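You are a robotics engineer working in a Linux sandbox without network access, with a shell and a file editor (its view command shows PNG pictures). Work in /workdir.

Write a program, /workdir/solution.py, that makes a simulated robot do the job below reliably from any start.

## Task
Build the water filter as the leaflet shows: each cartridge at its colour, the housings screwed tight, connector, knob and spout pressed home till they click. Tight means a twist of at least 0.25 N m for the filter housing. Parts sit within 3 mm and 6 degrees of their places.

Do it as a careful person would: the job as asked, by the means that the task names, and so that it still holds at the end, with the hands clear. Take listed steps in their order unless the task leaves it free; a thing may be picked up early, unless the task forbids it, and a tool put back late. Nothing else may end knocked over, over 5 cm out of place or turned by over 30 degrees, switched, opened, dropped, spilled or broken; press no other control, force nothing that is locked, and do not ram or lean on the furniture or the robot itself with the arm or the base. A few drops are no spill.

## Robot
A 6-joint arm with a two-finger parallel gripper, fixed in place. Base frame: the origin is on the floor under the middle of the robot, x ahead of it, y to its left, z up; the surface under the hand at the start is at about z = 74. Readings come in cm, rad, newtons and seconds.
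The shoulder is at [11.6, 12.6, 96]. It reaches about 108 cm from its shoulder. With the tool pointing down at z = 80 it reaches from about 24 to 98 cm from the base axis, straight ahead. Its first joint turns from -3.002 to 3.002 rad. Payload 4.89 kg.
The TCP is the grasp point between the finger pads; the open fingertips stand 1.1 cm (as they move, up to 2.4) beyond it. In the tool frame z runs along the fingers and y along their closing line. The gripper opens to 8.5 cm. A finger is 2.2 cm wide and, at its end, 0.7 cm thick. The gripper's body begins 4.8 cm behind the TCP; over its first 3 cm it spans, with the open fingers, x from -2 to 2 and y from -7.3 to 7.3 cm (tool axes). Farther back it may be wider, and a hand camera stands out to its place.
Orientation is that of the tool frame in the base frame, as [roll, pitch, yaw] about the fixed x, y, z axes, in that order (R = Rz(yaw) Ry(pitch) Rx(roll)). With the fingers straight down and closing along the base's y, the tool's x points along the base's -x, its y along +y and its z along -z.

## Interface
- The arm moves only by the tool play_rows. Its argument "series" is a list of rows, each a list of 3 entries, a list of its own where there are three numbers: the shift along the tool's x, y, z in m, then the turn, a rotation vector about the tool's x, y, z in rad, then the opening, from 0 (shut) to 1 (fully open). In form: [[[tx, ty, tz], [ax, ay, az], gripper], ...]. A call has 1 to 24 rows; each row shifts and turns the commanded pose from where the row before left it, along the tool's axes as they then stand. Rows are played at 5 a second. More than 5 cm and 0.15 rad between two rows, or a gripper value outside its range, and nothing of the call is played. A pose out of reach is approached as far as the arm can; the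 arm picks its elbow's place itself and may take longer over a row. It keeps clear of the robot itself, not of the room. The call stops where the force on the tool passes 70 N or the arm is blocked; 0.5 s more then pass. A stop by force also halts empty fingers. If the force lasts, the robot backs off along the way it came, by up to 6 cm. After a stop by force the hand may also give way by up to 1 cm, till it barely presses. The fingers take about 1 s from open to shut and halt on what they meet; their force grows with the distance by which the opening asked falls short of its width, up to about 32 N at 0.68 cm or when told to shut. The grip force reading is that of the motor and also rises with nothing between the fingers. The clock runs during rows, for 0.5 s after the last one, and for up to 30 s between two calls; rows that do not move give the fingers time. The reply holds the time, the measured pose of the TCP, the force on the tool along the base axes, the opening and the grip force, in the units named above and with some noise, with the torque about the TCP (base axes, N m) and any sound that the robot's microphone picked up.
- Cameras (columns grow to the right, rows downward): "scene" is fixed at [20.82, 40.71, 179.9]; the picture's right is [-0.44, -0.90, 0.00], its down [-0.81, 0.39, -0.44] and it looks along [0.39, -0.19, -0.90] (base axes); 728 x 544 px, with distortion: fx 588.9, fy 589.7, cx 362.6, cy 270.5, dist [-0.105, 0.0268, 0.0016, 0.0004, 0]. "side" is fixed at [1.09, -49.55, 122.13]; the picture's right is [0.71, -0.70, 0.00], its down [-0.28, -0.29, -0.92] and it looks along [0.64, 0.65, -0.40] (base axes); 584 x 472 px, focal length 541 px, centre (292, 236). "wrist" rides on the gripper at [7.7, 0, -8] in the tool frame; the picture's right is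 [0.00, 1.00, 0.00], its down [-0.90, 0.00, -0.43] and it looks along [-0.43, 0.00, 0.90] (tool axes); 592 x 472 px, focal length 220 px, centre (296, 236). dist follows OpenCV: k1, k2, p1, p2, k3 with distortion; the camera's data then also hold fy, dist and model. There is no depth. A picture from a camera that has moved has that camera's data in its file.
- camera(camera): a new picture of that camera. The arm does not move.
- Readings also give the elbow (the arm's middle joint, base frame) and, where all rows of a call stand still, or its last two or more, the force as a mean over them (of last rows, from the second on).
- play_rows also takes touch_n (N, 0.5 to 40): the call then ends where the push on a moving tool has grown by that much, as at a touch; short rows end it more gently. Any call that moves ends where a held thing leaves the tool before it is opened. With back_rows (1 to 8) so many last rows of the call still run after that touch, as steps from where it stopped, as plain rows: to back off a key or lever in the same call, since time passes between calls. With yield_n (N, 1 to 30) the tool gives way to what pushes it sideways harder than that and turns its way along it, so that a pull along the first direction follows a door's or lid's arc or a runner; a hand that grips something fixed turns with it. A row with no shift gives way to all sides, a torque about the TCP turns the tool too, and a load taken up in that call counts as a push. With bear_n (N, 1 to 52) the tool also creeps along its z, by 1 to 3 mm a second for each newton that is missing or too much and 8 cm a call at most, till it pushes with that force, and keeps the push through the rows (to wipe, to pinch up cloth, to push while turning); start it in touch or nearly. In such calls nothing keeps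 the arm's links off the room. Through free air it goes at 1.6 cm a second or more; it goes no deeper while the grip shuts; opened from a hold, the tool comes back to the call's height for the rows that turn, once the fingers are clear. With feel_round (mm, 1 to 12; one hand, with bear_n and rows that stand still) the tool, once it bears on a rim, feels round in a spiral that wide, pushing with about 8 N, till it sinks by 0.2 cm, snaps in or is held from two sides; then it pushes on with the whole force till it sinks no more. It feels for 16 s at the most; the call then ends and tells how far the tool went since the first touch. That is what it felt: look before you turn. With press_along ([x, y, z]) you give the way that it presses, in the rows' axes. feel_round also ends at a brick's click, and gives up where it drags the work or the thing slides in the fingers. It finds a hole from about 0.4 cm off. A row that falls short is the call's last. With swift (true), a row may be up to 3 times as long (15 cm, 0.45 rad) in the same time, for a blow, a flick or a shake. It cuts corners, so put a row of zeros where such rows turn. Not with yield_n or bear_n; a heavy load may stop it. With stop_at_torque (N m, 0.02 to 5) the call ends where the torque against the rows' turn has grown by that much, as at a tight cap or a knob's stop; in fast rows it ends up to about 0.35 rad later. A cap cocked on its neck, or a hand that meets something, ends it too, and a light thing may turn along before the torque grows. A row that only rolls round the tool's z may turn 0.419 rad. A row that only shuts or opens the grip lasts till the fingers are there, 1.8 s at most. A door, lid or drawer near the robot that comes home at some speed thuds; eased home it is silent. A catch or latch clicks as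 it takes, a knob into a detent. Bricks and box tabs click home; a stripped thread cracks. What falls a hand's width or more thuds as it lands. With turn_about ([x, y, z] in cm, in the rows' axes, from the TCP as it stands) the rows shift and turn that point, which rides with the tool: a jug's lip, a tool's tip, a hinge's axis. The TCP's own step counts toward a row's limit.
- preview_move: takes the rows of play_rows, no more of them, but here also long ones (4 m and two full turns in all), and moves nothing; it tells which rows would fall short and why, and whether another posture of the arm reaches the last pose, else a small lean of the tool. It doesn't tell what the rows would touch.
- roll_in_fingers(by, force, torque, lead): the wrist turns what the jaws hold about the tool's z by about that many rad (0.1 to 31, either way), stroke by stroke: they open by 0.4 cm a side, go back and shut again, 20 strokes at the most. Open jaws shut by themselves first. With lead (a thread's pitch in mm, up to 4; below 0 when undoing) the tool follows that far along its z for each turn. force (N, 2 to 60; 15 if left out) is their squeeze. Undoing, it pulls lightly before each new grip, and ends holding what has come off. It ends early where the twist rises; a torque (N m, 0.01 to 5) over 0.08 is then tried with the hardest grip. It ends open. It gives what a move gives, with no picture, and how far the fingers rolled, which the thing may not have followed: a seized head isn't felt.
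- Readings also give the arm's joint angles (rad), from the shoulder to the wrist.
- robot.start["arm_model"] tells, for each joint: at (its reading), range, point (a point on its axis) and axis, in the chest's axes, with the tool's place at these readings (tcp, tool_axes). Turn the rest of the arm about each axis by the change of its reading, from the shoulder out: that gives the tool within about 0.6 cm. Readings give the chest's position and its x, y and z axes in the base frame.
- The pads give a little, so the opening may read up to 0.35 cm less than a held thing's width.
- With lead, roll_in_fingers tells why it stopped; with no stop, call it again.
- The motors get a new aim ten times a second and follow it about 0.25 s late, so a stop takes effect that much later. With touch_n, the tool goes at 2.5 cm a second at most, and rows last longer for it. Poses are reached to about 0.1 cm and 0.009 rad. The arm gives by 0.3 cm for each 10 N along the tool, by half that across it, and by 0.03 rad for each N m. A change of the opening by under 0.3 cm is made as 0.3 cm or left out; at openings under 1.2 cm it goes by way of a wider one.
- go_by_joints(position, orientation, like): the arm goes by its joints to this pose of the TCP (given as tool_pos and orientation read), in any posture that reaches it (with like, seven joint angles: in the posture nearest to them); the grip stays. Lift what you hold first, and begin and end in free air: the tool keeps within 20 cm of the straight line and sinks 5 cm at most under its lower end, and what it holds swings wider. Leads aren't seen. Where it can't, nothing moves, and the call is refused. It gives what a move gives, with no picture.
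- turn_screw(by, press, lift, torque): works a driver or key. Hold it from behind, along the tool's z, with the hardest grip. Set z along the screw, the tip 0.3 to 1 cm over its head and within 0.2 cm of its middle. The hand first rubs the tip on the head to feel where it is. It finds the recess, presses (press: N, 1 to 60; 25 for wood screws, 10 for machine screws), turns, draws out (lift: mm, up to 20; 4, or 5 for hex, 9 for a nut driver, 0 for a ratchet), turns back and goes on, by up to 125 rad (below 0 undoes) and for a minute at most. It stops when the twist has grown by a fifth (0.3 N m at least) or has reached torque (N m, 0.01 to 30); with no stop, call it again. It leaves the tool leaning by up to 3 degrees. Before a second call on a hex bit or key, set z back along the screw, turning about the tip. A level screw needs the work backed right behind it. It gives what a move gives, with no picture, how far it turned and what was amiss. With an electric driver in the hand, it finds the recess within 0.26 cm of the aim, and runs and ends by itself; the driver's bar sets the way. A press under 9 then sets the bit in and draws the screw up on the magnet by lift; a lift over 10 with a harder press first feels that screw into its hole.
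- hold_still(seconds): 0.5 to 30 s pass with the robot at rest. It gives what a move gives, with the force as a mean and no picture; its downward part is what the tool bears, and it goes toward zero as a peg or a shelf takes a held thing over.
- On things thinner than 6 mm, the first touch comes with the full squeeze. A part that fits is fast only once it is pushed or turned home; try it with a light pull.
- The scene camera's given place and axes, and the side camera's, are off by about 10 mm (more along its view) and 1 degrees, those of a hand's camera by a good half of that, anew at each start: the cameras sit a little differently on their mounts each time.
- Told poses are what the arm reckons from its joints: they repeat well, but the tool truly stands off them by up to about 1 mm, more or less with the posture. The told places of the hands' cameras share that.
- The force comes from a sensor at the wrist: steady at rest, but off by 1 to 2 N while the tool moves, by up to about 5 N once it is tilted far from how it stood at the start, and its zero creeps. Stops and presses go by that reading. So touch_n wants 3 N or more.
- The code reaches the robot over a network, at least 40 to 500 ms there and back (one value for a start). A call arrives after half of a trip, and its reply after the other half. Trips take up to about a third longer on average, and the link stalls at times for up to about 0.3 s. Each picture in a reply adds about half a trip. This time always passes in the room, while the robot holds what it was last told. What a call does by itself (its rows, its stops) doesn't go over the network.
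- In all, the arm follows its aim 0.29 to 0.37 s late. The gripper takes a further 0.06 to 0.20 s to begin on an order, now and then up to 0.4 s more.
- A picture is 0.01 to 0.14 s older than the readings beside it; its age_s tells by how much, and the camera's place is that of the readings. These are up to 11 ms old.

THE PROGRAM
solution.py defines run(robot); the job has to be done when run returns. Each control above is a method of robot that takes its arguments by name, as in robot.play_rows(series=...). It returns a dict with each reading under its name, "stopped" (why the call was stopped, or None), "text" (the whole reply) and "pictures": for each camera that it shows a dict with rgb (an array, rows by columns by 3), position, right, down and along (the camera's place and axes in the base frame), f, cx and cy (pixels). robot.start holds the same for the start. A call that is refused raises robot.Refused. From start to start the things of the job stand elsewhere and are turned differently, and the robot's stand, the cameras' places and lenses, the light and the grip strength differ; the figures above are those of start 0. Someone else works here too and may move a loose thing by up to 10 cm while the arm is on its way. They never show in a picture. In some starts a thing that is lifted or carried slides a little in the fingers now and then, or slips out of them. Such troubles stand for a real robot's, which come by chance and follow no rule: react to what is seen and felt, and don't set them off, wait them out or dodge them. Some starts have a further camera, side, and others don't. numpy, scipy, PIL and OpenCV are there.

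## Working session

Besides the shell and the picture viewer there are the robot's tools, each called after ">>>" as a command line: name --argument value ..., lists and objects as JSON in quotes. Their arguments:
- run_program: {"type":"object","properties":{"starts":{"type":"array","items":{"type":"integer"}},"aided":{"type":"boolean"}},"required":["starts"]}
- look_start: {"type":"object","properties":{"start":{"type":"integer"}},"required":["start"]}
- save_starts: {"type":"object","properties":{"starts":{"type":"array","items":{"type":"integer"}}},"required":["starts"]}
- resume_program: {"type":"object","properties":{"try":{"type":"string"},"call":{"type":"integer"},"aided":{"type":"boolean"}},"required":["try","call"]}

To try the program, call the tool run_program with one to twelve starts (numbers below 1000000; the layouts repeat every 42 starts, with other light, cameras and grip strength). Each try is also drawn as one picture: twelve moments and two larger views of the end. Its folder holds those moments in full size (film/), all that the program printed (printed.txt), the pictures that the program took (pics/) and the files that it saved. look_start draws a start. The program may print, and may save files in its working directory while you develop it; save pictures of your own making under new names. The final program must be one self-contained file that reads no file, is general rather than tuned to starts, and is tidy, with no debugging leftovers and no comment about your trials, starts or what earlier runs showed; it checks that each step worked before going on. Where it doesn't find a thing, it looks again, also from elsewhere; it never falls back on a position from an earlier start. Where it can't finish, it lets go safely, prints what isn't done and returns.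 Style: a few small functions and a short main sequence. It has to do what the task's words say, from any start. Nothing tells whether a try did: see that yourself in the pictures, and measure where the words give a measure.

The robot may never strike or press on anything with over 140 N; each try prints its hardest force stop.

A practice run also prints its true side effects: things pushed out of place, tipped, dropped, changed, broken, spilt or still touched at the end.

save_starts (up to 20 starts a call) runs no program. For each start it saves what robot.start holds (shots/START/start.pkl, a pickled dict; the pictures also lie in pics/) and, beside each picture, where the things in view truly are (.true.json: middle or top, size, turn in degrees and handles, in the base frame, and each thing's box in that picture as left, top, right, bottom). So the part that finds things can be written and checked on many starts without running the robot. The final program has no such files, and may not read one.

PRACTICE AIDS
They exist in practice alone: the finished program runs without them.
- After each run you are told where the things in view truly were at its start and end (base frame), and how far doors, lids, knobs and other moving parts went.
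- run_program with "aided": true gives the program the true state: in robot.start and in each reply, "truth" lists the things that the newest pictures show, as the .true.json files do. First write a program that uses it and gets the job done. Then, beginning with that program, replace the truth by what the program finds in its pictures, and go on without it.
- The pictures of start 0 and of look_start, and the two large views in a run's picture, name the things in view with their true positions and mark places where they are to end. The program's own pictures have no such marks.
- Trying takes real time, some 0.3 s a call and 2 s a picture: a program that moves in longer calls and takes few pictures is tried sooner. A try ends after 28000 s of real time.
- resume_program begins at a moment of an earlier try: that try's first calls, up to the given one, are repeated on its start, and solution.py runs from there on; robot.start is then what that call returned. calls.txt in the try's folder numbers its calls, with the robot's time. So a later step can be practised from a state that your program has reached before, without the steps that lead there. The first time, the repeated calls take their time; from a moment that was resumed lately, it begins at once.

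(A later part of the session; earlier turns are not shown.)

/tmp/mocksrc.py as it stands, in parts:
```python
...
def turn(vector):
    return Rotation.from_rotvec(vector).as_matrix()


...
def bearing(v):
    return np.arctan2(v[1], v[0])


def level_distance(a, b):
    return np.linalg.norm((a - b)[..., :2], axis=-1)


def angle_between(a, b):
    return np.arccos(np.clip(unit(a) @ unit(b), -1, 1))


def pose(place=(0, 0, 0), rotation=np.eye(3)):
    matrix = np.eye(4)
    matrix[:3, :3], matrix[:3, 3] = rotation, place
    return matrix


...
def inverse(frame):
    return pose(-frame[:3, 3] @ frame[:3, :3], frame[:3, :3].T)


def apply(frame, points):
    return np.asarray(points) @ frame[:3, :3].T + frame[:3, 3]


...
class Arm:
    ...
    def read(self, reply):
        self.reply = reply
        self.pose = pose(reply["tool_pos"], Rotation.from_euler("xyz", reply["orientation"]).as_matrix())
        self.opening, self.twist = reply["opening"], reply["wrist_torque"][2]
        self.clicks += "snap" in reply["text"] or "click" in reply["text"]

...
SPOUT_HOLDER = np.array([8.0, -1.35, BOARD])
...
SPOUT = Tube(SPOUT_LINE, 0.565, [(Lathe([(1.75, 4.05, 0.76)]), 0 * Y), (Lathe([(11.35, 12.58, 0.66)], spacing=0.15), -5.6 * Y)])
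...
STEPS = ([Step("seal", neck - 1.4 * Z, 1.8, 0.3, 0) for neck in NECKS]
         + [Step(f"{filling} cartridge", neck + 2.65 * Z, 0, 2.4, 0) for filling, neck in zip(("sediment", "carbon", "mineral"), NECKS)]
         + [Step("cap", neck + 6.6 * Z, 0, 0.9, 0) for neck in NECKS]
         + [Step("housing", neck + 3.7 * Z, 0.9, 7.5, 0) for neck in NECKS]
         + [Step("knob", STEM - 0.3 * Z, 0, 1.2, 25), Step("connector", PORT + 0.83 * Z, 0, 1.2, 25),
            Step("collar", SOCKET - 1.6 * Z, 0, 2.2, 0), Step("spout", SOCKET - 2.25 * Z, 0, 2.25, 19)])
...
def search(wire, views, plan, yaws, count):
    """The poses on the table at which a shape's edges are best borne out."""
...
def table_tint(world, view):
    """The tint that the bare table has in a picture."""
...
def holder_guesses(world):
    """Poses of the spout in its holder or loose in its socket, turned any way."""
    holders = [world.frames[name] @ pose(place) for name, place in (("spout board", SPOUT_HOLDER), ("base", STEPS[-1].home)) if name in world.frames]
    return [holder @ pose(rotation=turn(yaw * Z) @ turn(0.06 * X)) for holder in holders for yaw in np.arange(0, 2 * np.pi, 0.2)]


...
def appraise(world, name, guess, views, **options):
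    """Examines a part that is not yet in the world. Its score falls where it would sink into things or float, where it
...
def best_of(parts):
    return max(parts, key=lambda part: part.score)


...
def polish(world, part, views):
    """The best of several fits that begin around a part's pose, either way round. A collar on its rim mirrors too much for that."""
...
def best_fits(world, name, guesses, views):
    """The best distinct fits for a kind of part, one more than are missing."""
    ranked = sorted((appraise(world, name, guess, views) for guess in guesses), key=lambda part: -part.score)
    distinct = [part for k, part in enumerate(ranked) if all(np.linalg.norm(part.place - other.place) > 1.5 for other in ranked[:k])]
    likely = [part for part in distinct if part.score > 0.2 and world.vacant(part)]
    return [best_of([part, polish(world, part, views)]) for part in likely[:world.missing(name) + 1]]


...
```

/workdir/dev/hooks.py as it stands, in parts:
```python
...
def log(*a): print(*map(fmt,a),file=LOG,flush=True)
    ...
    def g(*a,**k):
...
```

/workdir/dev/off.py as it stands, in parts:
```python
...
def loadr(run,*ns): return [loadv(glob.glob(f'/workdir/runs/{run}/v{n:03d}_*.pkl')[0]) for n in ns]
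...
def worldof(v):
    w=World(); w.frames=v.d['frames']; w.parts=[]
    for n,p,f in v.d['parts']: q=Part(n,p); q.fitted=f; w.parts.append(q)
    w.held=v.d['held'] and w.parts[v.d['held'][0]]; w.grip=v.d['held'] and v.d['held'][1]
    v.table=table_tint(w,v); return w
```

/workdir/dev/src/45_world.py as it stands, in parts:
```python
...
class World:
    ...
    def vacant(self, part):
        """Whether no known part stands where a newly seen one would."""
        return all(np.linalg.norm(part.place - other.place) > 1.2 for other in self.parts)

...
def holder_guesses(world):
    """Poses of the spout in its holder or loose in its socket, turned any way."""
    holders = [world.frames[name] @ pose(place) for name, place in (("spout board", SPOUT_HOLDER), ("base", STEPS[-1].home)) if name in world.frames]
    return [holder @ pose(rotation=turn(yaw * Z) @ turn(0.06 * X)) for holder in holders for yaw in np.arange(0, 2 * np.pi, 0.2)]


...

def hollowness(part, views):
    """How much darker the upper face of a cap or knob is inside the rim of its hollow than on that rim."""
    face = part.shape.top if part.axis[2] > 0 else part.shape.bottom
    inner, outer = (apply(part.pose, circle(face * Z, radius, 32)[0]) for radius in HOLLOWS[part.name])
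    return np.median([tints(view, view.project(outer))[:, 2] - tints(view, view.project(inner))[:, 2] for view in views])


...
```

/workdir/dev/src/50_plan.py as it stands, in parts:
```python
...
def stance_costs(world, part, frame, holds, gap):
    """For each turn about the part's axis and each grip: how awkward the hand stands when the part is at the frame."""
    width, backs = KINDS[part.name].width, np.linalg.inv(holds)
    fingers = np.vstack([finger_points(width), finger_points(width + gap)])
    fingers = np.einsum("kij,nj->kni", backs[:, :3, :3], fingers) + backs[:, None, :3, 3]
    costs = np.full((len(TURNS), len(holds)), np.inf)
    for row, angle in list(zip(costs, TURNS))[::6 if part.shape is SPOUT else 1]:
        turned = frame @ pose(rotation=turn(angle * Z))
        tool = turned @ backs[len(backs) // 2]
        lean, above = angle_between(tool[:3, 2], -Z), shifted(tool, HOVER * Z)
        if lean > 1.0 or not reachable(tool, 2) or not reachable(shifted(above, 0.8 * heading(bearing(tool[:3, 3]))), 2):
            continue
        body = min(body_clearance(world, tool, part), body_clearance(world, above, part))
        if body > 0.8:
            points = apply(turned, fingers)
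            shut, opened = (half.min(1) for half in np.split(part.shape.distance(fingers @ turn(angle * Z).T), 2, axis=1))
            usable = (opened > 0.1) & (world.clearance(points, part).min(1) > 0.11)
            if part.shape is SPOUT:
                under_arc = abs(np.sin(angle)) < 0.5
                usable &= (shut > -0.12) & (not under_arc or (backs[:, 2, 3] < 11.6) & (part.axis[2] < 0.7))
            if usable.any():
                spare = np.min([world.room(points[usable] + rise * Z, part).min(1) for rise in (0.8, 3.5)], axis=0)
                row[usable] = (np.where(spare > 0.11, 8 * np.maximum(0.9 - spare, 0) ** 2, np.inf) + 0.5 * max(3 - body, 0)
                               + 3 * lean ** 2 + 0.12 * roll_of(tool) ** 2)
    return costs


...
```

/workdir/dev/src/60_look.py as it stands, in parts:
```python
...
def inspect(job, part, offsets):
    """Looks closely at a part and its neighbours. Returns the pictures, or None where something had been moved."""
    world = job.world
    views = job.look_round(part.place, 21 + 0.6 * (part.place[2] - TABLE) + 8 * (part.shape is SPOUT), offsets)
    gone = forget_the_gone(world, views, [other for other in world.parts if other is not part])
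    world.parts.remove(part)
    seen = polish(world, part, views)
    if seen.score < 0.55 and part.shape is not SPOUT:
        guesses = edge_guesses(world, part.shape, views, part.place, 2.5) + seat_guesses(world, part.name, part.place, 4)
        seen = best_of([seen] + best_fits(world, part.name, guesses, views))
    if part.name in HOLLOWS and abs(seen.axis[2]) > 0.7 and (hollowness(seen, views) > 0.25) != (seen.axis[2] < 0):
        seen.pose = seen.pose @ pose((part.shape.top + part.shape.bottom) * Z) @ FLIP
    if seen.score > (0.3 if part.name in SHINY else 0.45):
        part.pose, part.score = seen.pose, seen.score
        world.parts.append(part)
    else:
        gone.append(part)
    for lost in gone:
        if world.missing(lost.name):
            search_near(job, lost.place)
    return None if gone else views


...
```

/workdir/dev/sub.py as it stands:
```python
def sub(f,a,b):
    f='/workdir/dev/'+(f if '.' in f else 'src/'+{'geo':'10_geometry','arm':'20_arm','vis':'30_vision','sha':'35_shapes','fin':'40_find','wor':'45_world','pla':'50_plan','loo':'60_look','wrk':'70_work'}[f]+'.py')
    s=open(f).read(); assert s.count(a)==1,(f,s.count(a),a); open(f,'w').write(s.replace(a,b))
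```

View /workdir/pics/a.png

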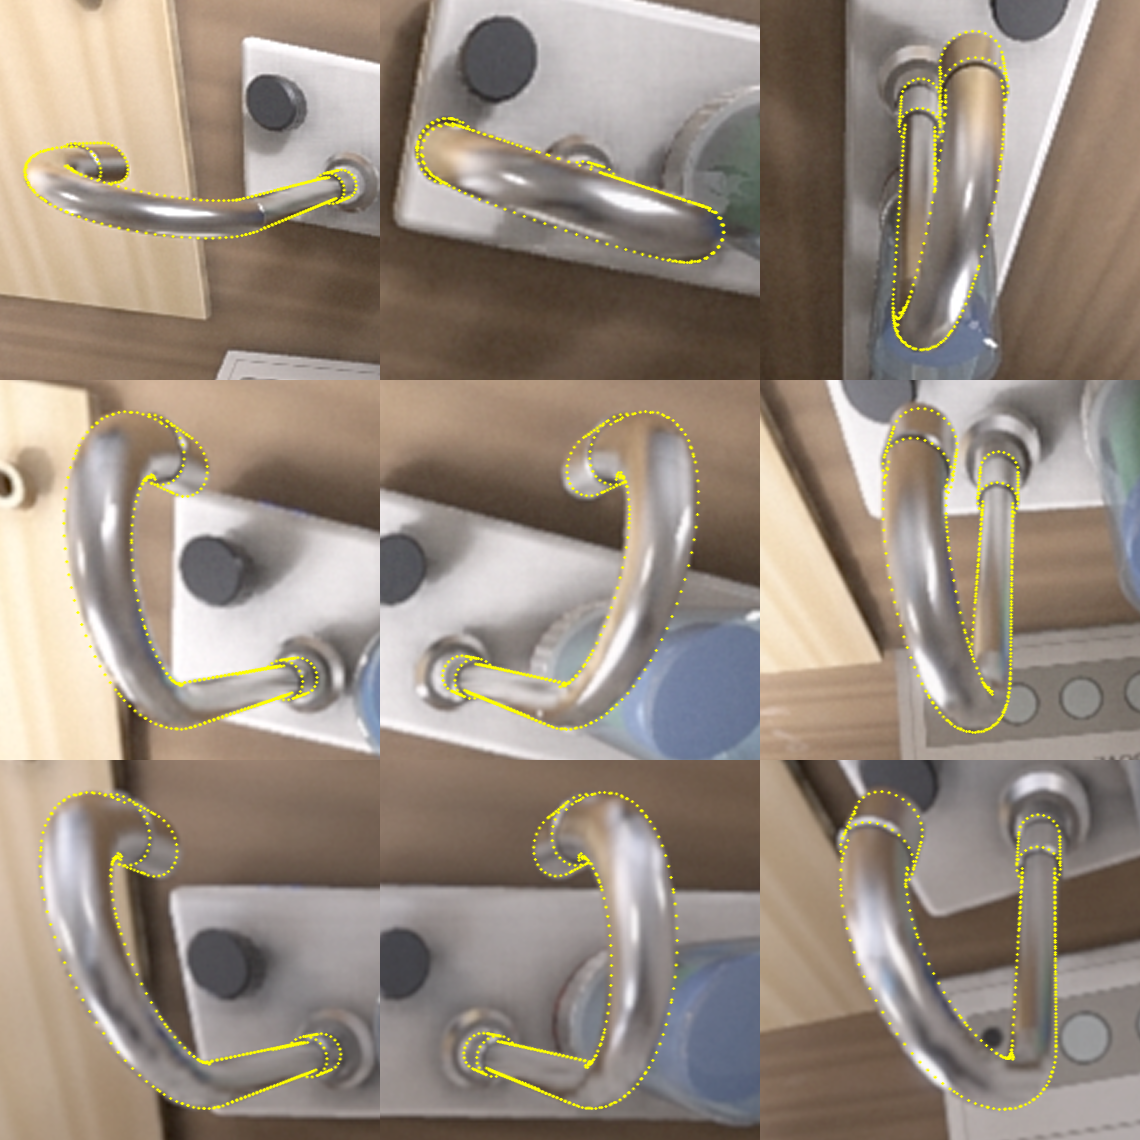

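```bash
cd /workdir/dev; cat > m97.py <<'EOF'
from off import *
import time
cases=[('026_start235',4),('024_start224',158),('024_start228',174),('024_start225',139),('024_start226',178),('024_start229',153),('024_start234',165),('024_start235',201),('024_start233',159),('024_start226',184)]
for run,n in cases[int(sys.argv[1])::2]:
    V=loadr(run,n-1,n); w=worldof(V[0]); 
    for v in V: v.table=table_tint(w,v)
    sp=[q for q in w.parts if q.name=='spout'][0]; w.parts.remove(sp)
    T=[t for v in V for t in v.truth if t['name']=='filter spout'][0]
    out=[]
    for step,slack in ((0.2,None),(0.1,None),(0.1,(.05,.05,.1,.02,.02,.05))):
        t=time.time()
        G=[w.frames['base']@pose(STEPS[-1].home)@pose(rotation=turn(yaw*Z)@turn(0.06*X)) for yaw in np.arange(0,2*np.pi,step)]
        r=best_of(best_fits(w,'spout',G,V)) if slack is None else best_of([appraise(w,'spout',g,V,slack=slack) for g in G])
        out.append('%.2f %s %s %.0fs'%(r.score,(apply(r.pose,[0,-2.8,8])-T['centre']).round(2),apply(inverse(w.frames['base']),r.place).round(1),time.time()-t))
    print(run,*out,sep=' | ',flush=True)
EOF
python3 m97.py 0 & python3 m97.py 1; wait; grep -h "inspect spout" ../runs/022_start*/log.txt | cut -c1-120
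```

```text
1126.10 #142 inspect spout True 0.56 [40.48 -0.71 0.94] moved [0.08 0.07 0.05] 
1067.20 #120 inspect spout True 0.66 [40.82 1.84 1.05] moved [0.02 -0.07 0.04] 
1286.60 #155 inspect spout True 0.64 [41.86 2.28 1.05] moved [-0.01 -0.04 0.00] 
1239.80 #142 inspect spout True 0.53 [41.77 6.18 1.01] moved [0.07 0.05 -0.04] 
1265.20 #166 inspect spout True 0.52 [40.78 3.49 0.90] moved [0.01 0.05 0.04] 
1054.60 #133 inspect spout True 0.54 [42.34 -2.03 1.13] moved [0.18 0.32 0.26] 
1210.80 #154 inspect spout True 0.58 [39.36 10.32 1.08] moved [0.06 -0.01 0.02] 
1252.90 #155 inspect spout True 0.49 [43.09 -0.45 0.81] moved [0.05 0.05 -0.07] 
1035.40 #124 inspect spout True 0.55 [42.86 4.32 1.02] moved [0.06 -0.07 0.03] 
1093.80 #129 inspect spout True 0.52 [41.19 0.64 1.06] moved [0.07 0.26 0.13] 
1169.20 #131 inspect spout True 0.52 [42.66 -2.35 1.09] moved [-0.09 0.25 -0.07] 
1401.70 #173 inspect spout True 0.50 [42.66 0.04 0.87] moved [-0.15 0.07 -0.10] Traceback (most recent call last):
  File "/workdir/dev/m97.py", line 13, in <module>
    r=best_of(best_fits(w,'spout',G,V)) if slack is None else best_of([appraise(w,'spout',g,V,slack=slack) for g in G])
      ~~~~~~~^^^^^^^^^^^^^^^^^^^^^^^^^^
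  File "<string>", line 260, in best_of
ValueError: max() iterable argument is empty
Traceback (most recent call last):
  File "/workdir/dev/m97.py", line 13, in <module>
    r=best_of(best_fits(w,'spout',G,V)) if slack is None else best_of([appraise(w,'spout',g,V,slack=slack) for g in G])
      ~~~~~~~^^^^^^^^^^^^^^^^^^^^^^^^^^
  File "<string>", line 260, in best_of
ValueError: max() iterable argument is empty
```

```bash
cd /workdir/dev; python3 - <<'EOF'
from sub import sub
sub('wor', '''        """Whether no known part stands where a newly seen one would."""
        return all(''', '''        """Whether no known part stands where a newly seen one would. The spout's foot may stand inside the collar."""
        return part.shape is SPOUT or all(''')
EOF
python3 m97.py 0 & python3 m97.py 1; wait
```

```text
026_start235 | 0.76 [-0.02 -0.03 -0.22] [12.   1.6  2.9] 5s | 0.76 [-0.02 -0.03 -0.22] [12.   1.6  2.9] 9s | 0.76 [-0.02 -0.03 -0.23] [12.   1.6  2.9] 8s
024_start224 | 0.76 [ 0.02 -0.06  0.04] [11.9  1.7  2.8] 5s | 0.76 [ 0.02 -0.06  0.04] [11.9  1.7  2.8] 9s | 0.75 [ 0.01 -0.07  0.03] [12.   1.7  2.8] 8s
024_start228 | 0.68 [-0.01 -0.07 -0.26] [12.   1.7  2.8] 5s | 0.68 [-0.01 -0.07 -0.26] [12.   1.7  2.8] 8s | 0.68 [-0.03 -0.08 -0.25] [12.   1.7  2.8] 7s
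024_start225 | 0.80 [-0.04 -0.02 -0.16] [11.9  1.6  2.9] 5s | 0.80 [-0.04 -0.02 -0.16] [11.9  1.6  2.9] 8s | 0.78 [-0.04 -0.05 -0.17] [12.   1.6  2.9] 7s
024_start226 | 0.76 [-0.   -0.02 -0.11] [11.9  1.5  2.9] 4s | 0.76 [-0.   -0.02 -0.11] [11.9  1.5  2.9] 8s | 0.75 [ 0.   -0.04 -0.12] [12.   1.6  2.9] 8s
024_start229 | 0.79 [-0.01  0.15 -0.05] [11.9  1.6  3. ] 4s | 0.79 [-0.01  0.15 -0.05] [11.9  1.6  3. ] 8s | 0.80 [-0.01  0.12 -0.07] [11.9  1.6  2.9] 8s
024_start234 | 0.74 [ 0.01 -0.03 -0.07] [12.2  1.5  3. ] 5s | 0.74 [ 0.01 -0.03 -0.07] [12.2  1.5  3. ] 8s | 0.74 [ 0.04  0.06 -0.12] [12.   1.6  2.9] 7s
024_start235 | 0.66 [-0.09  0.02 -0.15] [11.9  1.6  2.9] 5s | 0.66 [-0.09  0.02 -0.15] [11.9  1.6  2.9] 9s | 0.71 [-0.08 -0.   -0.16] [12.   1.6  2.9] 8s
024_start233 | 0.75 [ 0.02  0.   -0.17] [12.   1.6  3. ] 5s | 0.75 [ 0.02  0.   -0.17] [12.   1.6  3. ] 8s | 0.75 [ 0.01 -0.   -0.2 ] [12.   1.6  2.9] 7s
024_start226 | 0.39 [-1.27  0.45 -0.2 ] [11.8  0.9  3.1] 5s | 0.39 [-1.27  0.45 -0.2 ] [11.8  0.9  3.1] 8s | 0.34 [-1.14  0.35 -0.33] [12.   1.6  2.7] 8s
```

```bash
cd /workdir/dev; cat > m98.py <<'EOF'
from off import *
import re
cases=[]
for f in sorted(glob.glob('../runs/02[0124]_start*/log.txt')):
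    m=re.search(r'#(\d+) inspect spout True',open(f).read())
    if m: cases.append((f.split('/')[2],int(m.group(1))))
for run,n in cases[int(sys.argv[1])::2]:
    V=loadr(run,n-1,n); w=worldof(V[0]); 
    for v in V: v.table=table_tint(w,v)
    sp=[q for q in w.parts if q.name=='spout'][0]; w.parts.remove(sp)
    T=[t for v in V for t in v.truth or [] if t['name']=='filter spout']
    a=polish(w,sp,V); G=[g for g in holder_guesses(w) if level_distance(g[:3,3],sp.place)<2]
    b=best_of([a]+best_fits(w,'spout',G,V)); H=apply(w.frames['spout board'],SPOUT_HOLDER)
    def s(r): return '%.2f %s foot%s tilt %.1f yaw %.1f'%(r.score,(apply(r.pose,[0,-2.8,8])-T[0]['centre']).round(2) if T else '',(r.place-H).round(2),np.degrees(angle_between(r.axis,Z)),np.degrees(bearing(r.pose[:3,0])))
    print(run,s(a),'|',s(b) if np.abs(a.pose-b.pose).max()>0.05 else 'same %.2f'%b.score,T[0]['yaw'] if T else '',flush=True)
EOF
python3 m98.py 0 > /tmp/a0 & python3 m98.py 1 >/tmp/a1; wait; cat /tmp/a0 /tmp/a1 | sort
```

```text
020_start79 0.57 [-0.01  0.02 -0.28] foot[ 0.01  0.05 -0.06] tilt 3.9 yaw -89.7 | same 0.57 -90.0
020_start80 0.61 [-0.03 -0.03 -0.19] foot[-0.08 -0.06 -0.06] tilt 3.4 yaw -89.9 | same 0.61 -90.0
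020_start81 0.59 [-0.04 -0.08 -0.27] foot[-0.06  0.04 -0.05] tilt 3.5 yaw -89.8 | same 0.59 -90.0
020_start82 0.48 [ 0.1   0.03 -0.16] foot[-0.01 -0.01 -0.1 ] tilt 3.9 yaw -89.7 | same 0.48 -90.0
020_start83 0.62 [-0.01 -0.   -0.19] foot[-0.05  0.02  0.04] tilt 3.6 yaw -90.0 | same 0.62 -90.0
020_start86 0.61 [-0.02  0.01 -0.14] foot[-0.08  0.05 -0.  ] tilt 3.8 yaw -89.8 | same 0.61 -90.0
020_start87 0.54 [ 0.08  0.2  -0.07] foot[0.21 0.52 0.13] tilt 5.5 yaw -88.8 | same 0.54 -90.0
020_start88 0.61 [-0.1   0.06 -0.2 ] foot[-0.13  0.1   0.04] tilt 3.6 yaw -89.8 | same 0.61 -90.0
020_start89 0.50 [-0.06 -0.03 -0.13] foot[-0.08  0.21  0.06] tilt 4.1 yaw -89.2 | 0.50 [-0.05  0.02 -0.12] foot[-0.04  0.35  0.08] tilt 4.3 yaw -89.0 -90.0
020_start91 0.60  foot[0.28 0.4  0.04] tilt 5.7 yaw -89.4 | same 0.60 
020_start92 0.64 [ 0.01  0.11 -0.15] foot[0.03 0.26 0.09] tilt 4.5 yaw -89.7 | same 0.64 -90.0
021_start100 0.54 [-0.06  0.09 -0.25] foot[-0.04  0.02 -0.1 ] tilt 4.0 yaw -89.8 | same 0.54 -90.0
021_start101 0.53 [-0.05  0.   -0.33] foot[0.02 0.04 0.05] tilt 4.1 yaw -89.7 | same 0.53 -90.0
021_start102 0.54 [-0.09 -0.06 -0.24] foot[-0.15  0.09 -0.11] tilt 3.6 yaw -89.9 | same 0.55 -90.0
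021_start103 0.56 [ 0.    0.05 -0.26] foot[-0.01  0.05 -0.  ] tilt 3.9 yaw -89.7 | same 0.56 -90.0
021_start104 0.59 [-0.02  0.07 -0.22] foot[-0.03  0.19 -0.02] tilt 4.1 yaw -89.6 | same 0.59 -90.0
021_start93 0.62 [-0.01 -0.06 -0.19] foot[-0.08 -0.    0.09] tilt 3.8 yaw -89.7 | same 0.62 -90.0
021_start94 0.60 [-0.04  0.05 -0.06] foot[-0.01  0.11  0.04] tilt 3.9 yaw -89.4 | same 0.60 -90.0
021_start95 0.52 [ 0.01  0.05 -0.14] foot[0.09 0.23 0.03] tilt 4.6 yaw -89.3 | same 0.52 -90.0
021_start96 0.62 [-0.03  0.03 -0.13] foot[-0.09  0.06  0.02] tilt 3.6 yaw -89.7 | same 0.62 -90.0
021_start97 0.56 [ 0.1   0.08 -0.16] foot[0.22 0.21 0.  ] tilt 5.4 yaw -89.6 | same 0.56 -90.0
021_start98 0.46 [-0.04  0.01 -0.34] foot[ 0.02 -0.06 -0.1 ] tilt 3.9 yaw -89.7 | same 0.46 -90.0
021_start99 0.55 [-0.06  0.11 -0.27] foot[-0.01  0.11 -0.04] tilt 4.1 yaw -89.6 | same 0.55 -90.0
022_start200 0.56  foot[-0.05  0.09 -0.01] tilt 3.7 yaw -89.8 | same 0.57 
022_start201 0.66  foot[-0.08 -0.01 -0.  ] tilt 3.6 yaw -89.9 | same 0.66 
022_start202 0.64  foot[-0.09  0.06 -0.01] tilt 3.7 yaw -89.9 | same 0.64 
022_start203 0.53  foot[-0.05  0.09 -0.02] tilt 3.7 yaw -89.8 | same 0.54 
022_start204 0.52  foot[-0.01  0.02 -0.1 ] tilt 3.9 yaw -44.8 | same 0.52 
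022_start205 0.54  foot[0.19 0.29 0.07] tilt 5.2 yaw -89.2 | same 0.54 
022_start206 0.58  foot[-0.02  0.02  0.03] tilt 3.7 yaw -89.7 | same 0.58 
022_start207 0.49  foot[-0.06  0.06 -0.14] tilt 3.6 yaw -89.8 | same 0.49 
022_start208 0.55  foot[-0.    0.02 -0.  ] tilt 3.9 yaw -89.9 | same 0.55 
022_start209 0.52  foot[0.07 0.33 0.01] tilt 4.4 yaw -89.4 | 0.52  foot[ 0.02  0.17 -0.01] tilt 4.1 yaw -89.5 
022_start210 0.52  foot[-0.03  0.18  0.06] tilt 3.9 yaw -89.6 | same 0.52 
022_start211 0.50  foot[-0.07  0.07 -0.16] tilt 3.8 yaw -89.4 | same 0.50 
024_start224 0.53 [ 0.07  0.11 -0.06] foot[0.31 0.54 0.12] tilt 5.8 yaw -88.8 | 0.55 [-0.01  0.02 -0.08] foot[0.12 0.32 0.04] tilt 4.8 yaw -89.1 -90.0
024_start225 0.59 [-0.05  0.04 -0.25] foot[-0.1   0.03 -0.14] tilt 3.8 yaw -89.7 | same 0.59 -90.0
024_start226 0.56 [-0.02 -0.   -0.23] foot[-0.08 -0.04 -0.05] tilt 3.7 yaw -89.9 | same 0.56 -90.0
024_start227 0.60 [-0.01 -0.02 -0.23] foot[-0.05  0.03  0.05] tilt 3.8 yaw -89.8 | same 0.60 -90.0
024_start228 0.55 [ 0.06  0.18 -0.31] foot[ 0.1   0.38 -0.03] tilt 4.8 yaw -89.2 | 0.56 [ 0.03  0.16 -0.33] foot[ 0.02  0.33 -0.06] tilt 4.4 yaw -89.4 -90.0
024_start229 0.60 [ 0.05  0.17 -0.03] foot[-0.05  0.06  0.04] tilt 3.8 yaw -89.8 | same 0.61 -90.0
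024_start230 0.59 [-0.    0.11 -0.13] foot[ 0.    0.24 -0.  ] tilt 4.4 yaw -89.6 | same 0.59 -90.0
024_start231 0.64 [-0.06 -0.01 -0.2 ] foot[-0.09  0.03 -0.  ] tilt 3.7 yaw -90.0 | same 0.64 -90.0
024_start232 0.66 [ 0.    0.   -0.19] foot[-0.03  0.06  0.01] tilt 4.0 yaw -89.8 | same 0.66 -90.0
024_start233 0.61 [-0.01  0.05 -0.25] foot[-0.08  0.11 -0.01] tilt 3.8 yaw -89.4 | same 0.61 -90.0
024_start234 0.69 [ 0.01 -0.02 -0.18] foot[-0.13 -0.17 -0.04] tilt 3.6 yaw -90.4 | same 0.69 -90.0
024_start235 0.58 [-0.02  0.   -0.17] foot[0.01 0.05 0.  ] tilt 3.9 yaw -89.9 | same 0.58 -90.0
```

```bash
cd /workdir/dev; python3 - <<'EOF'
from sub import sub
sub('wor', "for holder in holders for yaw in np.arange(0, 2 * np.pi, 0.2)]", "for holder in holders for yaw in np.arange(0, 2 * np.pi, 0.1)]")
sub('wor', '''def hollowness(part, views):''', '''def anchor(world, spout, views):
    """Puts the spout's foot into the holder or socket that it seems to stand in, unless the pictures speak against that."""
    fits = [appraise(world, "spout", guess, views, slack=(0.05, 0.05, 0.1, 0.02, 0.02, 0.05))
            for guess in holder_guesses(world) if level_distance(guess[:3, 3], spout.place) < 2]
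    return best_of([part for part in fits if part.score > 0.88 * spout.score] or [spout])


def hollowness(part, views):''')
sub('loo', '''    if seen.score < 0.55 and part.shape is not SPOUT:
''', '''    if part.shape is SPOUT:
        seen = anchor(world, seen, views)
    elif seen.score < 0.55:
''')
EOF
sed -i 's/^    b=best_of(.*best_fits(w,.spout.,G,V)); /    b=anchor(w,a,V); /; s/>0.05 else/>0.0 else/' m98.py; sed -i "s#^for run,n in cases#cases=[c for k,c in enumerate(cases) if k%3==0 or c[0][-3:] in ('t87','t91','t97','205','209','224','228','207')]+[('026_start235',4),('024_start224',158),('024_start228',174),('024_start229',153),('024_start234',165),('024_start228',154),('024_start235',140)]\nfor run,n in cases#" m98.py
python3 m98.py 0 > /tmp/a0 & python3 m98.py 1 >/tmp/a1; wait; cat /tmp/a0 /tmp/a1 | sort
```

```text
020_start79 0.57 [-0.01  0.02 -0.28] foot[ 0.01  0.05 -0.06] tilt 3.9 yaw -89.7 | 0.57 [-0.02  0.01 -0.28] foot[-0.01  0.01 -0.07] tilt 3.8 yaw -89.7 -90.0
020_start82 0.48 [ 0.1   0.03 -0.16] foot[-0.01 -0.01 -0.1 ] tilt 3.9 yaw -89.7 | 0.49 [ 0.1   0.03 -0.15] foot[ 0.   -0.   -0.09] tilt 3.9 yaw -89.7 -90.0
020_start87 0.54 [ 0.08  0.2  -0.07] foot[0.21 0.52 0.13] tilt 5.5 yaw -88.8 | 0.53 [-0.03  0.   -0.14] foot[-0.06  0.03 -0.02] tilt 4.0 yaw -89.4 -90.0
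020_start91 0.60  foot[0.28 0.4  0.04] tilt 5.7 yaw -89.4 | 0.54  foot[-0.01  0.01 -0.12] tilt 4.1 yaw -90.0 
021_start101 0.53 [-0.05  0.   -0.33] foot[0.02 0.04 0.05] tilt 4.1 yaw -89.7 | 0.53 [-0.05 -0.01 -0.33] foot[-0.    0.01  0.04] tilt 4.0 yaw -89.7 -90.0
021_start104 0.59 [-0.02  0.07 -0.22] foot[-0.03  0.19 -0.02] tilt 4.1 yaw -89.6 | 0.58 [-0.03  0.   -0.24] foot[-0.05  0.03 -0.04] tilt 4.1 yaw -89.8 -90.0
021_start95 0.52 [ 0.01  0.05 -0.14] foot[0.09 0.23 0.03] tilt 4.6 yaw -89.3 | 0.52 [-0.03 -0.04 -0.15] foot[-0.03  0.03 -0.01] tilt 4.0 yaw -89.4 -90.0
021_start97 0.56 [ 0.1   0.08 -0.16] foot[0.22 0.21 0.  ] tilt 5.4 yaw -89.6 | 0.54 [ 0.01 -0.   -0.18] foot[-0.03  0.02 -0.09] tilt 4.1 yaw -89.9 -90.0
021_start98 0.46 [-0.04  0.01 -0.34] foot[ 0.02 -0.06 -0.1 ] tilt 3.9 yaw -89.7 | 0.47 [-0.04  0.04 -0.33] foot[ 0.02 -0.02 -0.09] tilt 3.9 yaw -89.8 -90.0
022_start201 0.66  foot[-0.08 -0.01 -0.  ] tilt 3.6 yaw -89.9 | 0.66  foot[-0.04  0.01  0.01] tilt 3.8 yaw -89.9 
022_start204 0.52  foot[-0.01  0.02 -0.1 ] tilt 3.9 yaw -44.8 | 0.51  foot[-0.    0.01 -0.1 ] tilt 3.9 yaw -44.8 
022_start205 0.54  foot[0.19 0.29 0.07] tilt 5.2 yaw -89.2 | 0.55  foot[-0.04  0.03 -0.03] tilt 4.0 yaw -89.5 
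022_start207 0.49  foot[-0.06  0.06 -0.14] tilt 3.6 yaw -89.8 | 0.49  foot[-0.03  0.02 -0.12] tilt 3.7 yaw -89.8 
022_start209 0.52  foot[0.07 0.33 0.01] tilt 4.4 yaw -89.4 | 0.50  foot[-0.03  0.02 -0.03] tilt 3.9 yaw -89.7 
022_start210 0.52  foot[-0.03  0.18  0.06] tilt 3.9 yaw -89.6 | 0.54  foot[-0.01  0.01  0.06] tilt 4.0 yaw -89.7 
024_start224 0.53 [ 0.07  0.11 -0.06] foot[0.31 0.54 0.12] tilt 5.8 yaw -88.8 | 0.54 [-0.04 -0.08 -0.18] foot[-0.03  0.02 -0.11] tilt 3.8 yaw -90.0 -90.0
024_start224 0.54 [ 0.03  0.52 -0.05] foot[-0.85 29.91  1.83] tilt 3.3 yaw -96.9 | 0.75 [ 0.01 -0.07  0.03] foot[-0.88 29.82  1.93] tilt 2.7 yaw -84.2 -84.0
024_start225 0.59 [-0.05  0.04 -0.25] foot[-0.1   0.03 -0.14] tilt 3.8 yaw -89.7 | 0.59 [-0.04  0.04 -0.25] foot[-0.06  0.03 -0.12] tilt 4.1 yaw -89.7 -90.0
024_start228 0.43 [-0.09  1.34 -0.16] foot[ 3.79 29.31  1.87] tilt 3.4 yaw -101.5 | 0.68 [-0.03 -0.08 -0.25] foot[ 3.79 29.04  1.81] tilt 2.5 yaw -73.4 -74.0
024_start228 0.52 [ 0.11  0.04 -0.25] foot[ 3.15 30.22  4.25] tilt 106.6 yaw -172.5 | same 0.52 -178.0
024_start228 0.55 [ 0.06  0.18 -0.31] foot[ 0.1   0.38 -0.03] tilt 4.8 yaw -89.2 | 0.51 [-0.01  0.03 -0.34] foot[-0.05  0.03 -0.1 ] tilt 4.1 yaw -89.4 -90.0
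024_start229 0.79 [-0.01  0.15 -0.05] foot[-1.71 30.63  1.95] tilt 2.5 yaw -91.6 | 0.80 [-0.01  0.12 -0.07] foot[-1.7  30.56  1.94] tilt 2.7 yaw -91.7 -92.0
024_start231 0.64 [-0.06 -0.01 -0.2 ] foot[-0.09  0.03 -0.  ] tilt 3.7 yaw -90.0 | 0.63 [-0.05 -0.02 -0.2 ] foot[-0.07  0.02 -0.  ] tilt 3.9 yaw -90.0 -90.0
024_start234 0.69 [ 0.01 -0.02 -0.18] foot[-0.13 -0.17 -0.04] tilt 3.6 yaw -90.4 | 0.66 [ 0.05  0.05 -0.18] foot[-0.02 -0.01 -0.01] tilt 4.1 yaw -90.3 -90.0
024_start234 0.72 [ 0.03  0.03 -0.08] foot[-0.7  29.12  2.02] tilt 2.9 yaw -174.1 | 0.74 [ 0.04  0.06 -0.12] foot[-0.67 29.21  1.96] tilt 2.6 yaw -174.1 -174.0
024_start235 0.62 [ 0.15 -0.01 -0.  ] foot[ 0.43 40.85  3.67] tilt 104.1 yaw 8.2 | same 0.62 6.0
026_start235 0.56 [ 0.7  -0.42 -0.28] foot[ 2.18 29.35  1.6 ] tilt 3.0 yaw 3.3 | 0.76 [-0.02 -0.03 -0.23] foot[ 1.82 30.28  1.86] tilt 2.6 yaw -8.9 -9.0
```

```bash
cd /workdir; cat dev/src/*.py > /tmp/final.py; python3 dev/lint.py /tmp/final.py; cd dev; sed -n 1,200p mock.py | head -80
```

```text
unused outline {'eye'}
unused globals {'a', 'run', 'x', 'filling', 'z', 'radius', 'y', 'hole', 'neck', 'place'}
attrs never read set()
methods never used set()
"""kinematic mock: tests planning and control flow on known worlds"""
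import sys,glob,pickle,os,time
SRC=''.join(open(f).read() for f in sorted(glob.glob('/workdir/dev/src/*.py')))
open('/tmp/mocksrc.py','w').write(SRC); exec(compile(SRC,'/tmp/mocksrc.py','exec'))
np.set_printoptions(suppress=True,precision=2,linewidth=170)
class Refused(Exception): pass
class Mock:
    Refused=Refused
    def __init__(s):
        s.p=pose([55,-7,109],hand_down(0)); s.w=8.5; s.t=0; s.job=None; s.calls=0; s.pics=0; s.twist=0; s.width=0; s.minclear=(9,0)
        s.start=s.reply(); c=s.p@pose([7.7,0,-8],np.array([[0,1,0],[-.9,0,-.43],[-.43,0,.9]]).T)
        s.start['pictures']={'wrist':dict(position=c[:3,3],right=c[:3,0],down=c[:3,1],along=c[:3,2])}
    def reply(s,stop=None,text=''):
        return dict(t=s.t,tool_pos=s.p[:3,3].tolist(),orientation=Rotation.from_matrix(s.p[:3,:3]).as_euler('xyz').tolist(),opening=s.w,text=text,stopped=stop,wrist_torque=[0,0,max(0,(s.twist-19)*7) if s.w<5.5 else 0],contact_force=[0,0,0])
    def play_rows(s,series,**k):
        s.calls+=1; s.t+=.8
        assert 1<=len(series)<=24
        for sh,ro,g in series:
            assert np.linalg.norm(sh)<=.05 and 0<=g<=1
            assert np.linalg.norm(ro)<=.15 or (np.linalg.norm(ro[:2])<1e-6 and np.linalg.norm(sh)<1e-6 and abs(ro[2])<=.419),(sh,ro)
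            s.p=s.p@pose(np.array(sh)*100,turn(ro)); s.t+=max(.2,np.linalg.norm(sh)*40*('touch_n' in k))
            if overreach(s.p)>0.5 or abs(roll_of(s.p))>3.0: print('   OUT OF REACH',overreach(s.p),roll_of(s.p),[f.name for f in __import__('traceback').extract_stack()[-6:-1]])
            if 'touch_n' in k and s.job.held:
                low=apply(s.p@s.job.grip,s.job.held.shape.skin)[:,2].min()-s.job.world.frames['base'][2,3]
                if low<0: s.p[2,3]-=low; return s.reply('touch')
            w=g*8.5
            if w<s.width<=s.w+.01: w=s.width
            s.t+=abs(w-s.w)/8; s.w=w
            if 'bear_n' in k and 'feel_round' not in k:
                s.twist+=ro[2]; s.p[2,3]-=ro[2]*.3/6.283
                if s.twist>19.02 and 'stop_at_torque' in k: return s.reply('twist')
        if k.get('touch_n',0)>15: return s.reply('touch','heard: snap')
        if 'feel_round' in k:
            s.p[2,3]-=short_of(s.job,GOAL[0]); s.t+=5; return s.reply(None,'heard: snap')
        return s.reply()
class FV:
    def __init__(s,job): s.tool=job.arm.pose; s.eye=(s.tool@job.mount)[:3,3]
def snap(job):
    job.robot.pics+=1; job.robot.t+=.4
    if job.held: job.held.pose=job.arm.pose@job.grip
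    return FV(job)
Job.snap=snap
examine=lambda name,guess,*a,**k:Part(name,guess,.9)
polish=lambda w,p,v:Part(p.name,p.pose,.9)
hollowness=lambda p,v:1.0*(p.axis[2]<0)
follow_base=lambda *a,**k:True
follow_grip=lambda *a,**k:True
forget_the_gone=lambda *a,**k:[]
find_wire=lambda *a,**k:(pose(),1)
GOAL=[0]; NOTE=[]
def wrap(name,pre):
    f=globals()[name]
    def g(*a,**k):
        pre(*a,**k)
        try: return f(*a,**k)
        except Setback as e:
            if not getattr(e,'told',0): e.told=1; print('   SETBACK',name,CUR[0],e,flush=True); NS[0]+=1
            if NS[0]>2: raise KeyboardInterrupt
            raise
    globals()[name]=g
CUR=['']; NS=[0]
def prepick(job,g,v):
    job.robot.width=KINDS[g.part.name].width; job.robot.twist=0
    sl=np.degrees(np.arctan2(g.grip[0,2],-g.grip[2,2])); ln=np.degrees(angle_between(g.tool[:3,2],-Z))
    if not g.seats or g.cost>4 or g.part.name=='spout': NOTE.append(f"{g.part.name[:4]}:{'seat' if g.seats else 'up' if g.goal[2,2]>.5 else 'lie'} c{g.cost:.0f} b{sl:.0f} l{ln:.0f}{'n' if g.gap<1 else ''}")
wrap('pick',prepick); wrap('insert',lambda job,st,goal,sp:GOAL.__setitem__(0,goal))
wrap('insert_spout',lambda job,st,goal:GOAL.__setitem__(0,goal))
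for n in ('inspect','line_up','set_down','confirm','find_loose','nudge'): wrap(n,lambda *a,**k:0)
wrap('fit_part',lambda job,st:CUR.__setitem__(0,st.name))
_pg=plan_grasp
def plan_grasp(w,p,st):
    t=time.time(); g=_pg(w,p,st)
    NOTE.append(f'({time.time()-t:.0f}s {g.cost:.0f})') if time.time()-t>6 or g.tool is None else 0
    return g
def load(s):
    w=World(); w.frames,P=pickle.load(open(f'/workdir/dev/worlds/{s}.pkl','rb')); w.parts=[Part(*p) for p in P]; return w
def prefit(job):
    only=os.environ.get('ONLY')
    for st in STEPS if only else ():
        if st.name.split()[-1] not in only.split(','):
```

```bash
cd /workdir/dev; sed -n 80,120p mock.py; sed -i 's/^hollowness=/anchor=lambda w,p,v:p\nhollowness=/' mock.py; ls worlds | wc -l; (ONLY=spout timeout 280 python3 mock.py $(seq 0 2 41) > /tmp/m0 2>&1 &  ONLY=spout timeout 280 python3 mock.py $(seq 1 2 41) > /tmp/m1 2>&1; wait); cat /tmp/m0 /tmp/m1 | cut -c1-150
```

```text
        if st.name.split()[-1] not in only.split(','):
            p=[q for q in job.world.parts if q.name==st.name and not q.fitted][0]; p.fitted=st; p.pose=job.world.frames['base']@pose(st.home)
if __name__=='__main__':
  for s in sys.argv[1:]:
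    r=Mock(); NOTE.clear(); t=time.time()
    def take_stock(job): job.world=load(s); job.surveys=1; r.job=job; prefit(job)
    NS[0]=0
    if os.environ.get('ONLY'): r.only=os.environ['ONLY'].split(',')
    try: run(r)
    except KeyboardInterrupt: pass
    print(s,'sim',round(r.t),'calls',r.calls,'pics',r.pics,'cpu',round(time.time()-t),' | '.join(NOTE)[:250],flush=True)
12
The filter is built.
0 sim 40 calls 17 pics 6 cpu 3 spou:seat c3 b-28 l32
The filter is built.
2 sim 40 calls 17 pics 6 cpu 3 spou:seat c3 b-28 l32
The filter is built.
4 sim 40 calls 17 pics 6 cpu 3 spou:seat c3 b-28 l32
The filter is built.
6 sim 41 calls 17 pics 6 cpu 3 spou:seat c3 b-28 l32
The filter is built.
8 sim 41 calls 17 pics 6 cpu 3 spou:seat c3 b-28 l32
The filter is built.
10 sim 40 calls 17 pics 6 cpu 3 spou:seat c3 b-28 l32
Stopped because [Errno 2] No such file or directory: '/workdir/dev/worlds/12.pkl'.
Not done: seal, seal, seal, sediment cartridge, carbon cartridge, mineral cartridge, cap, cap, cap, housing, housing, housing, knob, connector, collar
12 sim 0 calls 0 pics 0 cpu 0 
Stopped because [Errno 2] No such file or directory: '/workdir/dev/worlds/14.pkl'.
Not done: seal, seal, seal, sediment cartridge, carbon cartridge, mineral cartridge, cap, cap, cap, housing, housing, housing, knob, connector, collar
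14 sim 0 calls 0 pics 0 cpu 0 
Stopped because [Errno 2] No such file or directory: '/workdir/dev/worlds/16.pkl'.
Not done: seal, seal, seal, sediment cartridge, carbon cartridge, mineral cartridge, cap, cap, cap, housing, housing, housing, knob, connector, collar
16 sim 0 calls 0 pics 0 cpu 0 
Stopped because [Errno 2] No such file or directory: '/workdir/dev/worlds/18.pkl'.
Not done: seal, seal, seal, sediment cartridge, carbon cartridge, mineral cartridge, cap, cap, cap, housing, housing, housing, knob, connector, collar
18 sim 0 calls 0 pics 0 cpu 0 
Stopped because [Errno 2] No such file or directory: '/workdir/dev/worlds/20.pkl'.
Not done: seal, seal, seal, sediment cartridge, carbon cartridge, mineral cartridge, cap, cap, cap, housing, housing, housing, knob, connector, collar
20 sim 0 calls 0 pics 0 cpu 0 
Stopped because [Errno 2] No such file or directory: '/workdir/dev/worlds/22.pkl'.
Not done: seal, seal, seal, sediment cartridge, carbon cartridge, mineral cartridge, cap, cap, cap, housing, housing, housing, knob, connector, collar
22 sim 0 calls 0 pics 0 cpu 0 
Stopped because [Errno 2] No such file or directory: '/workdir/dev/worlds/24.pkl'.
Not done: seal, seal, seal, sediment cartridge, carbon cartridge, mineral cartridge, cap, cap, cap, housing, housing, housing, knob, connector, collar
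24 sim 0 calls 0 pics 0 cpu 0 
Stopped because [Errno 2] No such file or directory: '/workdir/dev/worlds/26.pkl'.
Not done: seal, seal, seal, sediment cartridge, carbon cartridge, mineral cartridge, cap, cap, cap, housing, housing, housing, knob, connector, collar
26 sim 0 calls 0 pics 0 cpu 0 
Stopped because [Errno 2] No such file or directory: '/workdir/dev/worlds/28.pkl'.
Not done: seal, seal, seal, sediment cartridge, carbon cartridge, mineral cartridge, cap, cap, cap, housing, housing, housing, knob, connector, collar
28 sim 0 calls 0 pics 0 cpu 0 
Stopped because [Errno 2] No such file or directory: '/workdir/dev/worlds/30.pkl'.
Not done: seal, seal, seal, sediment cartridge, carbon cartridge, mineral cartridge, cap, cap, cap, housing, housing, housing, knob, connector, collar
30 sim 0 calls 0 pics 0 cpu 0 
Stopped because [Errno 2] No such file or directory: '/workdir/dev/worlds/32.pkl'.
Not done: seal, seal, seal, sediment cartridge, carbon cartridge, mineral cartridge, cap, cap, cap, housing, housing, housing, knob, connector, collar
32 sim 0 calls 0 pics 0 cpu 0 
Stopped because [Errno 2] No such file or directory: '/workdir/dev/worlds/34.pkl'.
Not done: seal, seal, seal, sediment cartridge, carbon cartridge, mineral cartridge, cap, cap, cap, housing, housing, housing, knob, connector, collar
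34 sim 0 calls 0 pics 0 cpu 0 
Stopped because [Errno 2] No such file or directory: '/workdir/dev/worlds/36.pkl'.
Not done: seal, seal, seal, sediment cartridge, carbon cartridge, mineral cartridge, cap, cap, cap, housing, housing, housing, knob, connector, collar
36 sim 0 calls 0 pics 0 cpu 0 
Stopped because [Errno 2] No such file or directory: '/workdir/dev/worlds/38.pkl'.
Not done: seal, seal, seal, sediment cartridge, carbon cartridge, mineral cartridge, cap, cap, cap, housing, housing, housing, knob, connector, collar
38 sim 0 calls 0 pics 0 cpu 0 
Stopped because [Errno 2] No such file or directory: '/workdir/dev/worlds/40.pkl'.
Not done: seal, seal, seal, sediment cartridge, carbon cartridge, mineral cartridge, cap, cap, cap, housing, housing, housing, knob, connector, collar
40 sim 0 calls 0 pics 0 cpu 0 
The filter is built.
1 sim 41 calls 17 pics 6 cpu 3 spou:seat c3 b-28 l32
The filter is built.
3 sim 41 calls 17 pics 6 cpu 3 spou:seat c3 b-28 l32
The filter is built.
5 sim 41 calls 17 pics 6 cpu 3 spou:seat c3 b-28 l32
The filter is built.
7 sim 41 calls 17 pics 6 cpu 3 spou:seat c3 b-28 l32
The filter is built.
9 sim 41 calls 17 pics 6 cpu 3 spou:seat c3 b-28 l32
The filter is built.
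11 sim 40 calls 17 pics 6 cpu 3 spou:seat c3 b-28 l32
Stopped because [Errno 2] No such file or directory: '/workdir/dev/worlds/13.pkl'.
Not done: seal, seal, seal, sediment cartridge, carbon cartridge, mineral cartridge, cap, cap, cap, housing, housing, housing, knob, connector, collar
13 sim 0 calls 0 pics 0 cpu 0 
Stopped because [Errno 2] No such file or directory: '/workdir/dev/worlds/15.pkl'.
Not done: seal, seal, seal, sediment cartridge, carbon cartridge, mineral cartridge, cap, cap, cap, housing, housing, housing, knob, connector, collar
15 sim 0 calls 0 pics 0 cpu 0 
Stopped because [Errno 2] No such file or directory: '/workdir/dev/worlds/17.pkl'.
Not done: seal, seal, seal, sediment cartridge, carbon cartridge, mineral cartridge, cap, cap, cap, housing, housing, housing, knob, connector, collar
17 sim 0 calls 0 pics 0 cpu 0 
Stopped because [Errno 2] No such file or directory: '/workdir/dev/worlds/19.pkl'.
Not done: seal, seal, seal, sediment cartridge, carbon cartridge, mineral cartridge, cap, cap, cap, housing, housing, housing, knob, connector, collar
19 sim 0 calls 0 pics 0 cpu 0 
Stopped because [Errno 2] No such file or directory: '/workdir/dev/worlds/21.pkl'.
Not done: seal, seal, seal, sediment cartridge, carbon cartridge, mineral cartridge, cap, cap, cap, housing, housing, housing, knob, connector, collar
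21 sim 0 calls 0 pics 0 cpu 0 
Stopped because [Errno 2] No such file or directory: '/workdir/dev/worlds/23.pkl'.
Not done: seal, seal, seal, sediment cartridge, carbon cartridge, mineral cartridge, cap, cap, cap, housing, housing, housing, knob, connector, collar
23 sim 0 calls 0 pics 0 cpu 0 
Stopped because [Errno 2] No such file or directory: '/workdir/dev/worlds/25.pkl'.
Not done: seal, seal, seal, sediment cartridge, carbon cartridge, mineral cartridge, cap, cap, cap, housing, housing, housing, knob, connector, collar
25 sim 0 calls 0 pics 0 cpu 0 
Stopped because [Errno 2] No such file or directory: '/workdir/dev/worlds/27.pkl'.
Not done: seal, seal, seal, sediment cartridge, carbon cartridge, mineral cartridge, cap, cap, cap, housing, housing, housing, knob, connector, collar
27 sim 0 calls 0 pics 0 cpu 0 
Stopped because [Errno 2] No such file or directory: '/workdir/dev/worlds/29.pkl'.
Not done: seal, seal, seal, sediment cartridge, carbon cartridge, mineral cartridge, cap, cap, cap, housing, housing, housing, knob, connector, collar
29 sim 0 calls 0 pics 0 cpu 0 
Stopped because [Errno 2] No such file or directory: '/workdir/dev/worlds/31.pkl'.
Not done: seal, seal, seal, sediment cartridge, carbon cartridge, mineral cartridge, cap, cap, cap, housing, housing, housing, knob, connector, collar
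31 sim 0 calls 0 pics 0 cpu 0 
Stopped because [Errno 2] No such file or directory: '/workdir/dev/worlds/33.pkl'.
Not done: seal, seal, seal, sediment cartridge, carbon cartridge, mineral cartridge, cap, cap, cap, housing, housing, housing, knob, connector, collar
33 sim 0 calls 0 pics 0 cpu 0 
Stopped because [Errno 2] No such file or directory: '/workdir/dev/worlds/35.pkl'.
Not done: seal, seal, seal, sediment cartridge, carbon cartridge, mineral cartridge, cap, cap, cap, housing, housing, housing, knob, connector, collar
35 sim 0 calls 0 pics 0 cpu 0 
Stopped because [Errno 2] No such file or directory: '/workdir/dev/worlds/37.pkl'.
Not done: seal, seal, seal, sediment cartridge, carbon cartridge, mineral cartridge, cap, cap, cap, housing, housing, housing, knob, connector, collar
37 sim 0 calls 0 pics 0 cpu 0 
Stopped because [Errno 2] No such file or directory: '/workdir/dev/worlds/39.pkl'.
Not done: seal, seal, seal, sediment cartridge, carbon cartridge, mineral cartridge, cap, cap, cap, housing, housing, housing, knob, connector, collar
39 sim 0 calls 0 pics 0 cpu 0 
Stopped because [Errno 2] No such file or directory: '/workdir/dev/worlds/41.pkl'.
Not done: seal, seal, seal, sediment cartridge, carbon cartridge, mineral cartridge, cap, cap, cap, housing, housing, housing, knob, connector, collar
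41 sim 0 calls 0 pics 0 cpu 0 
```

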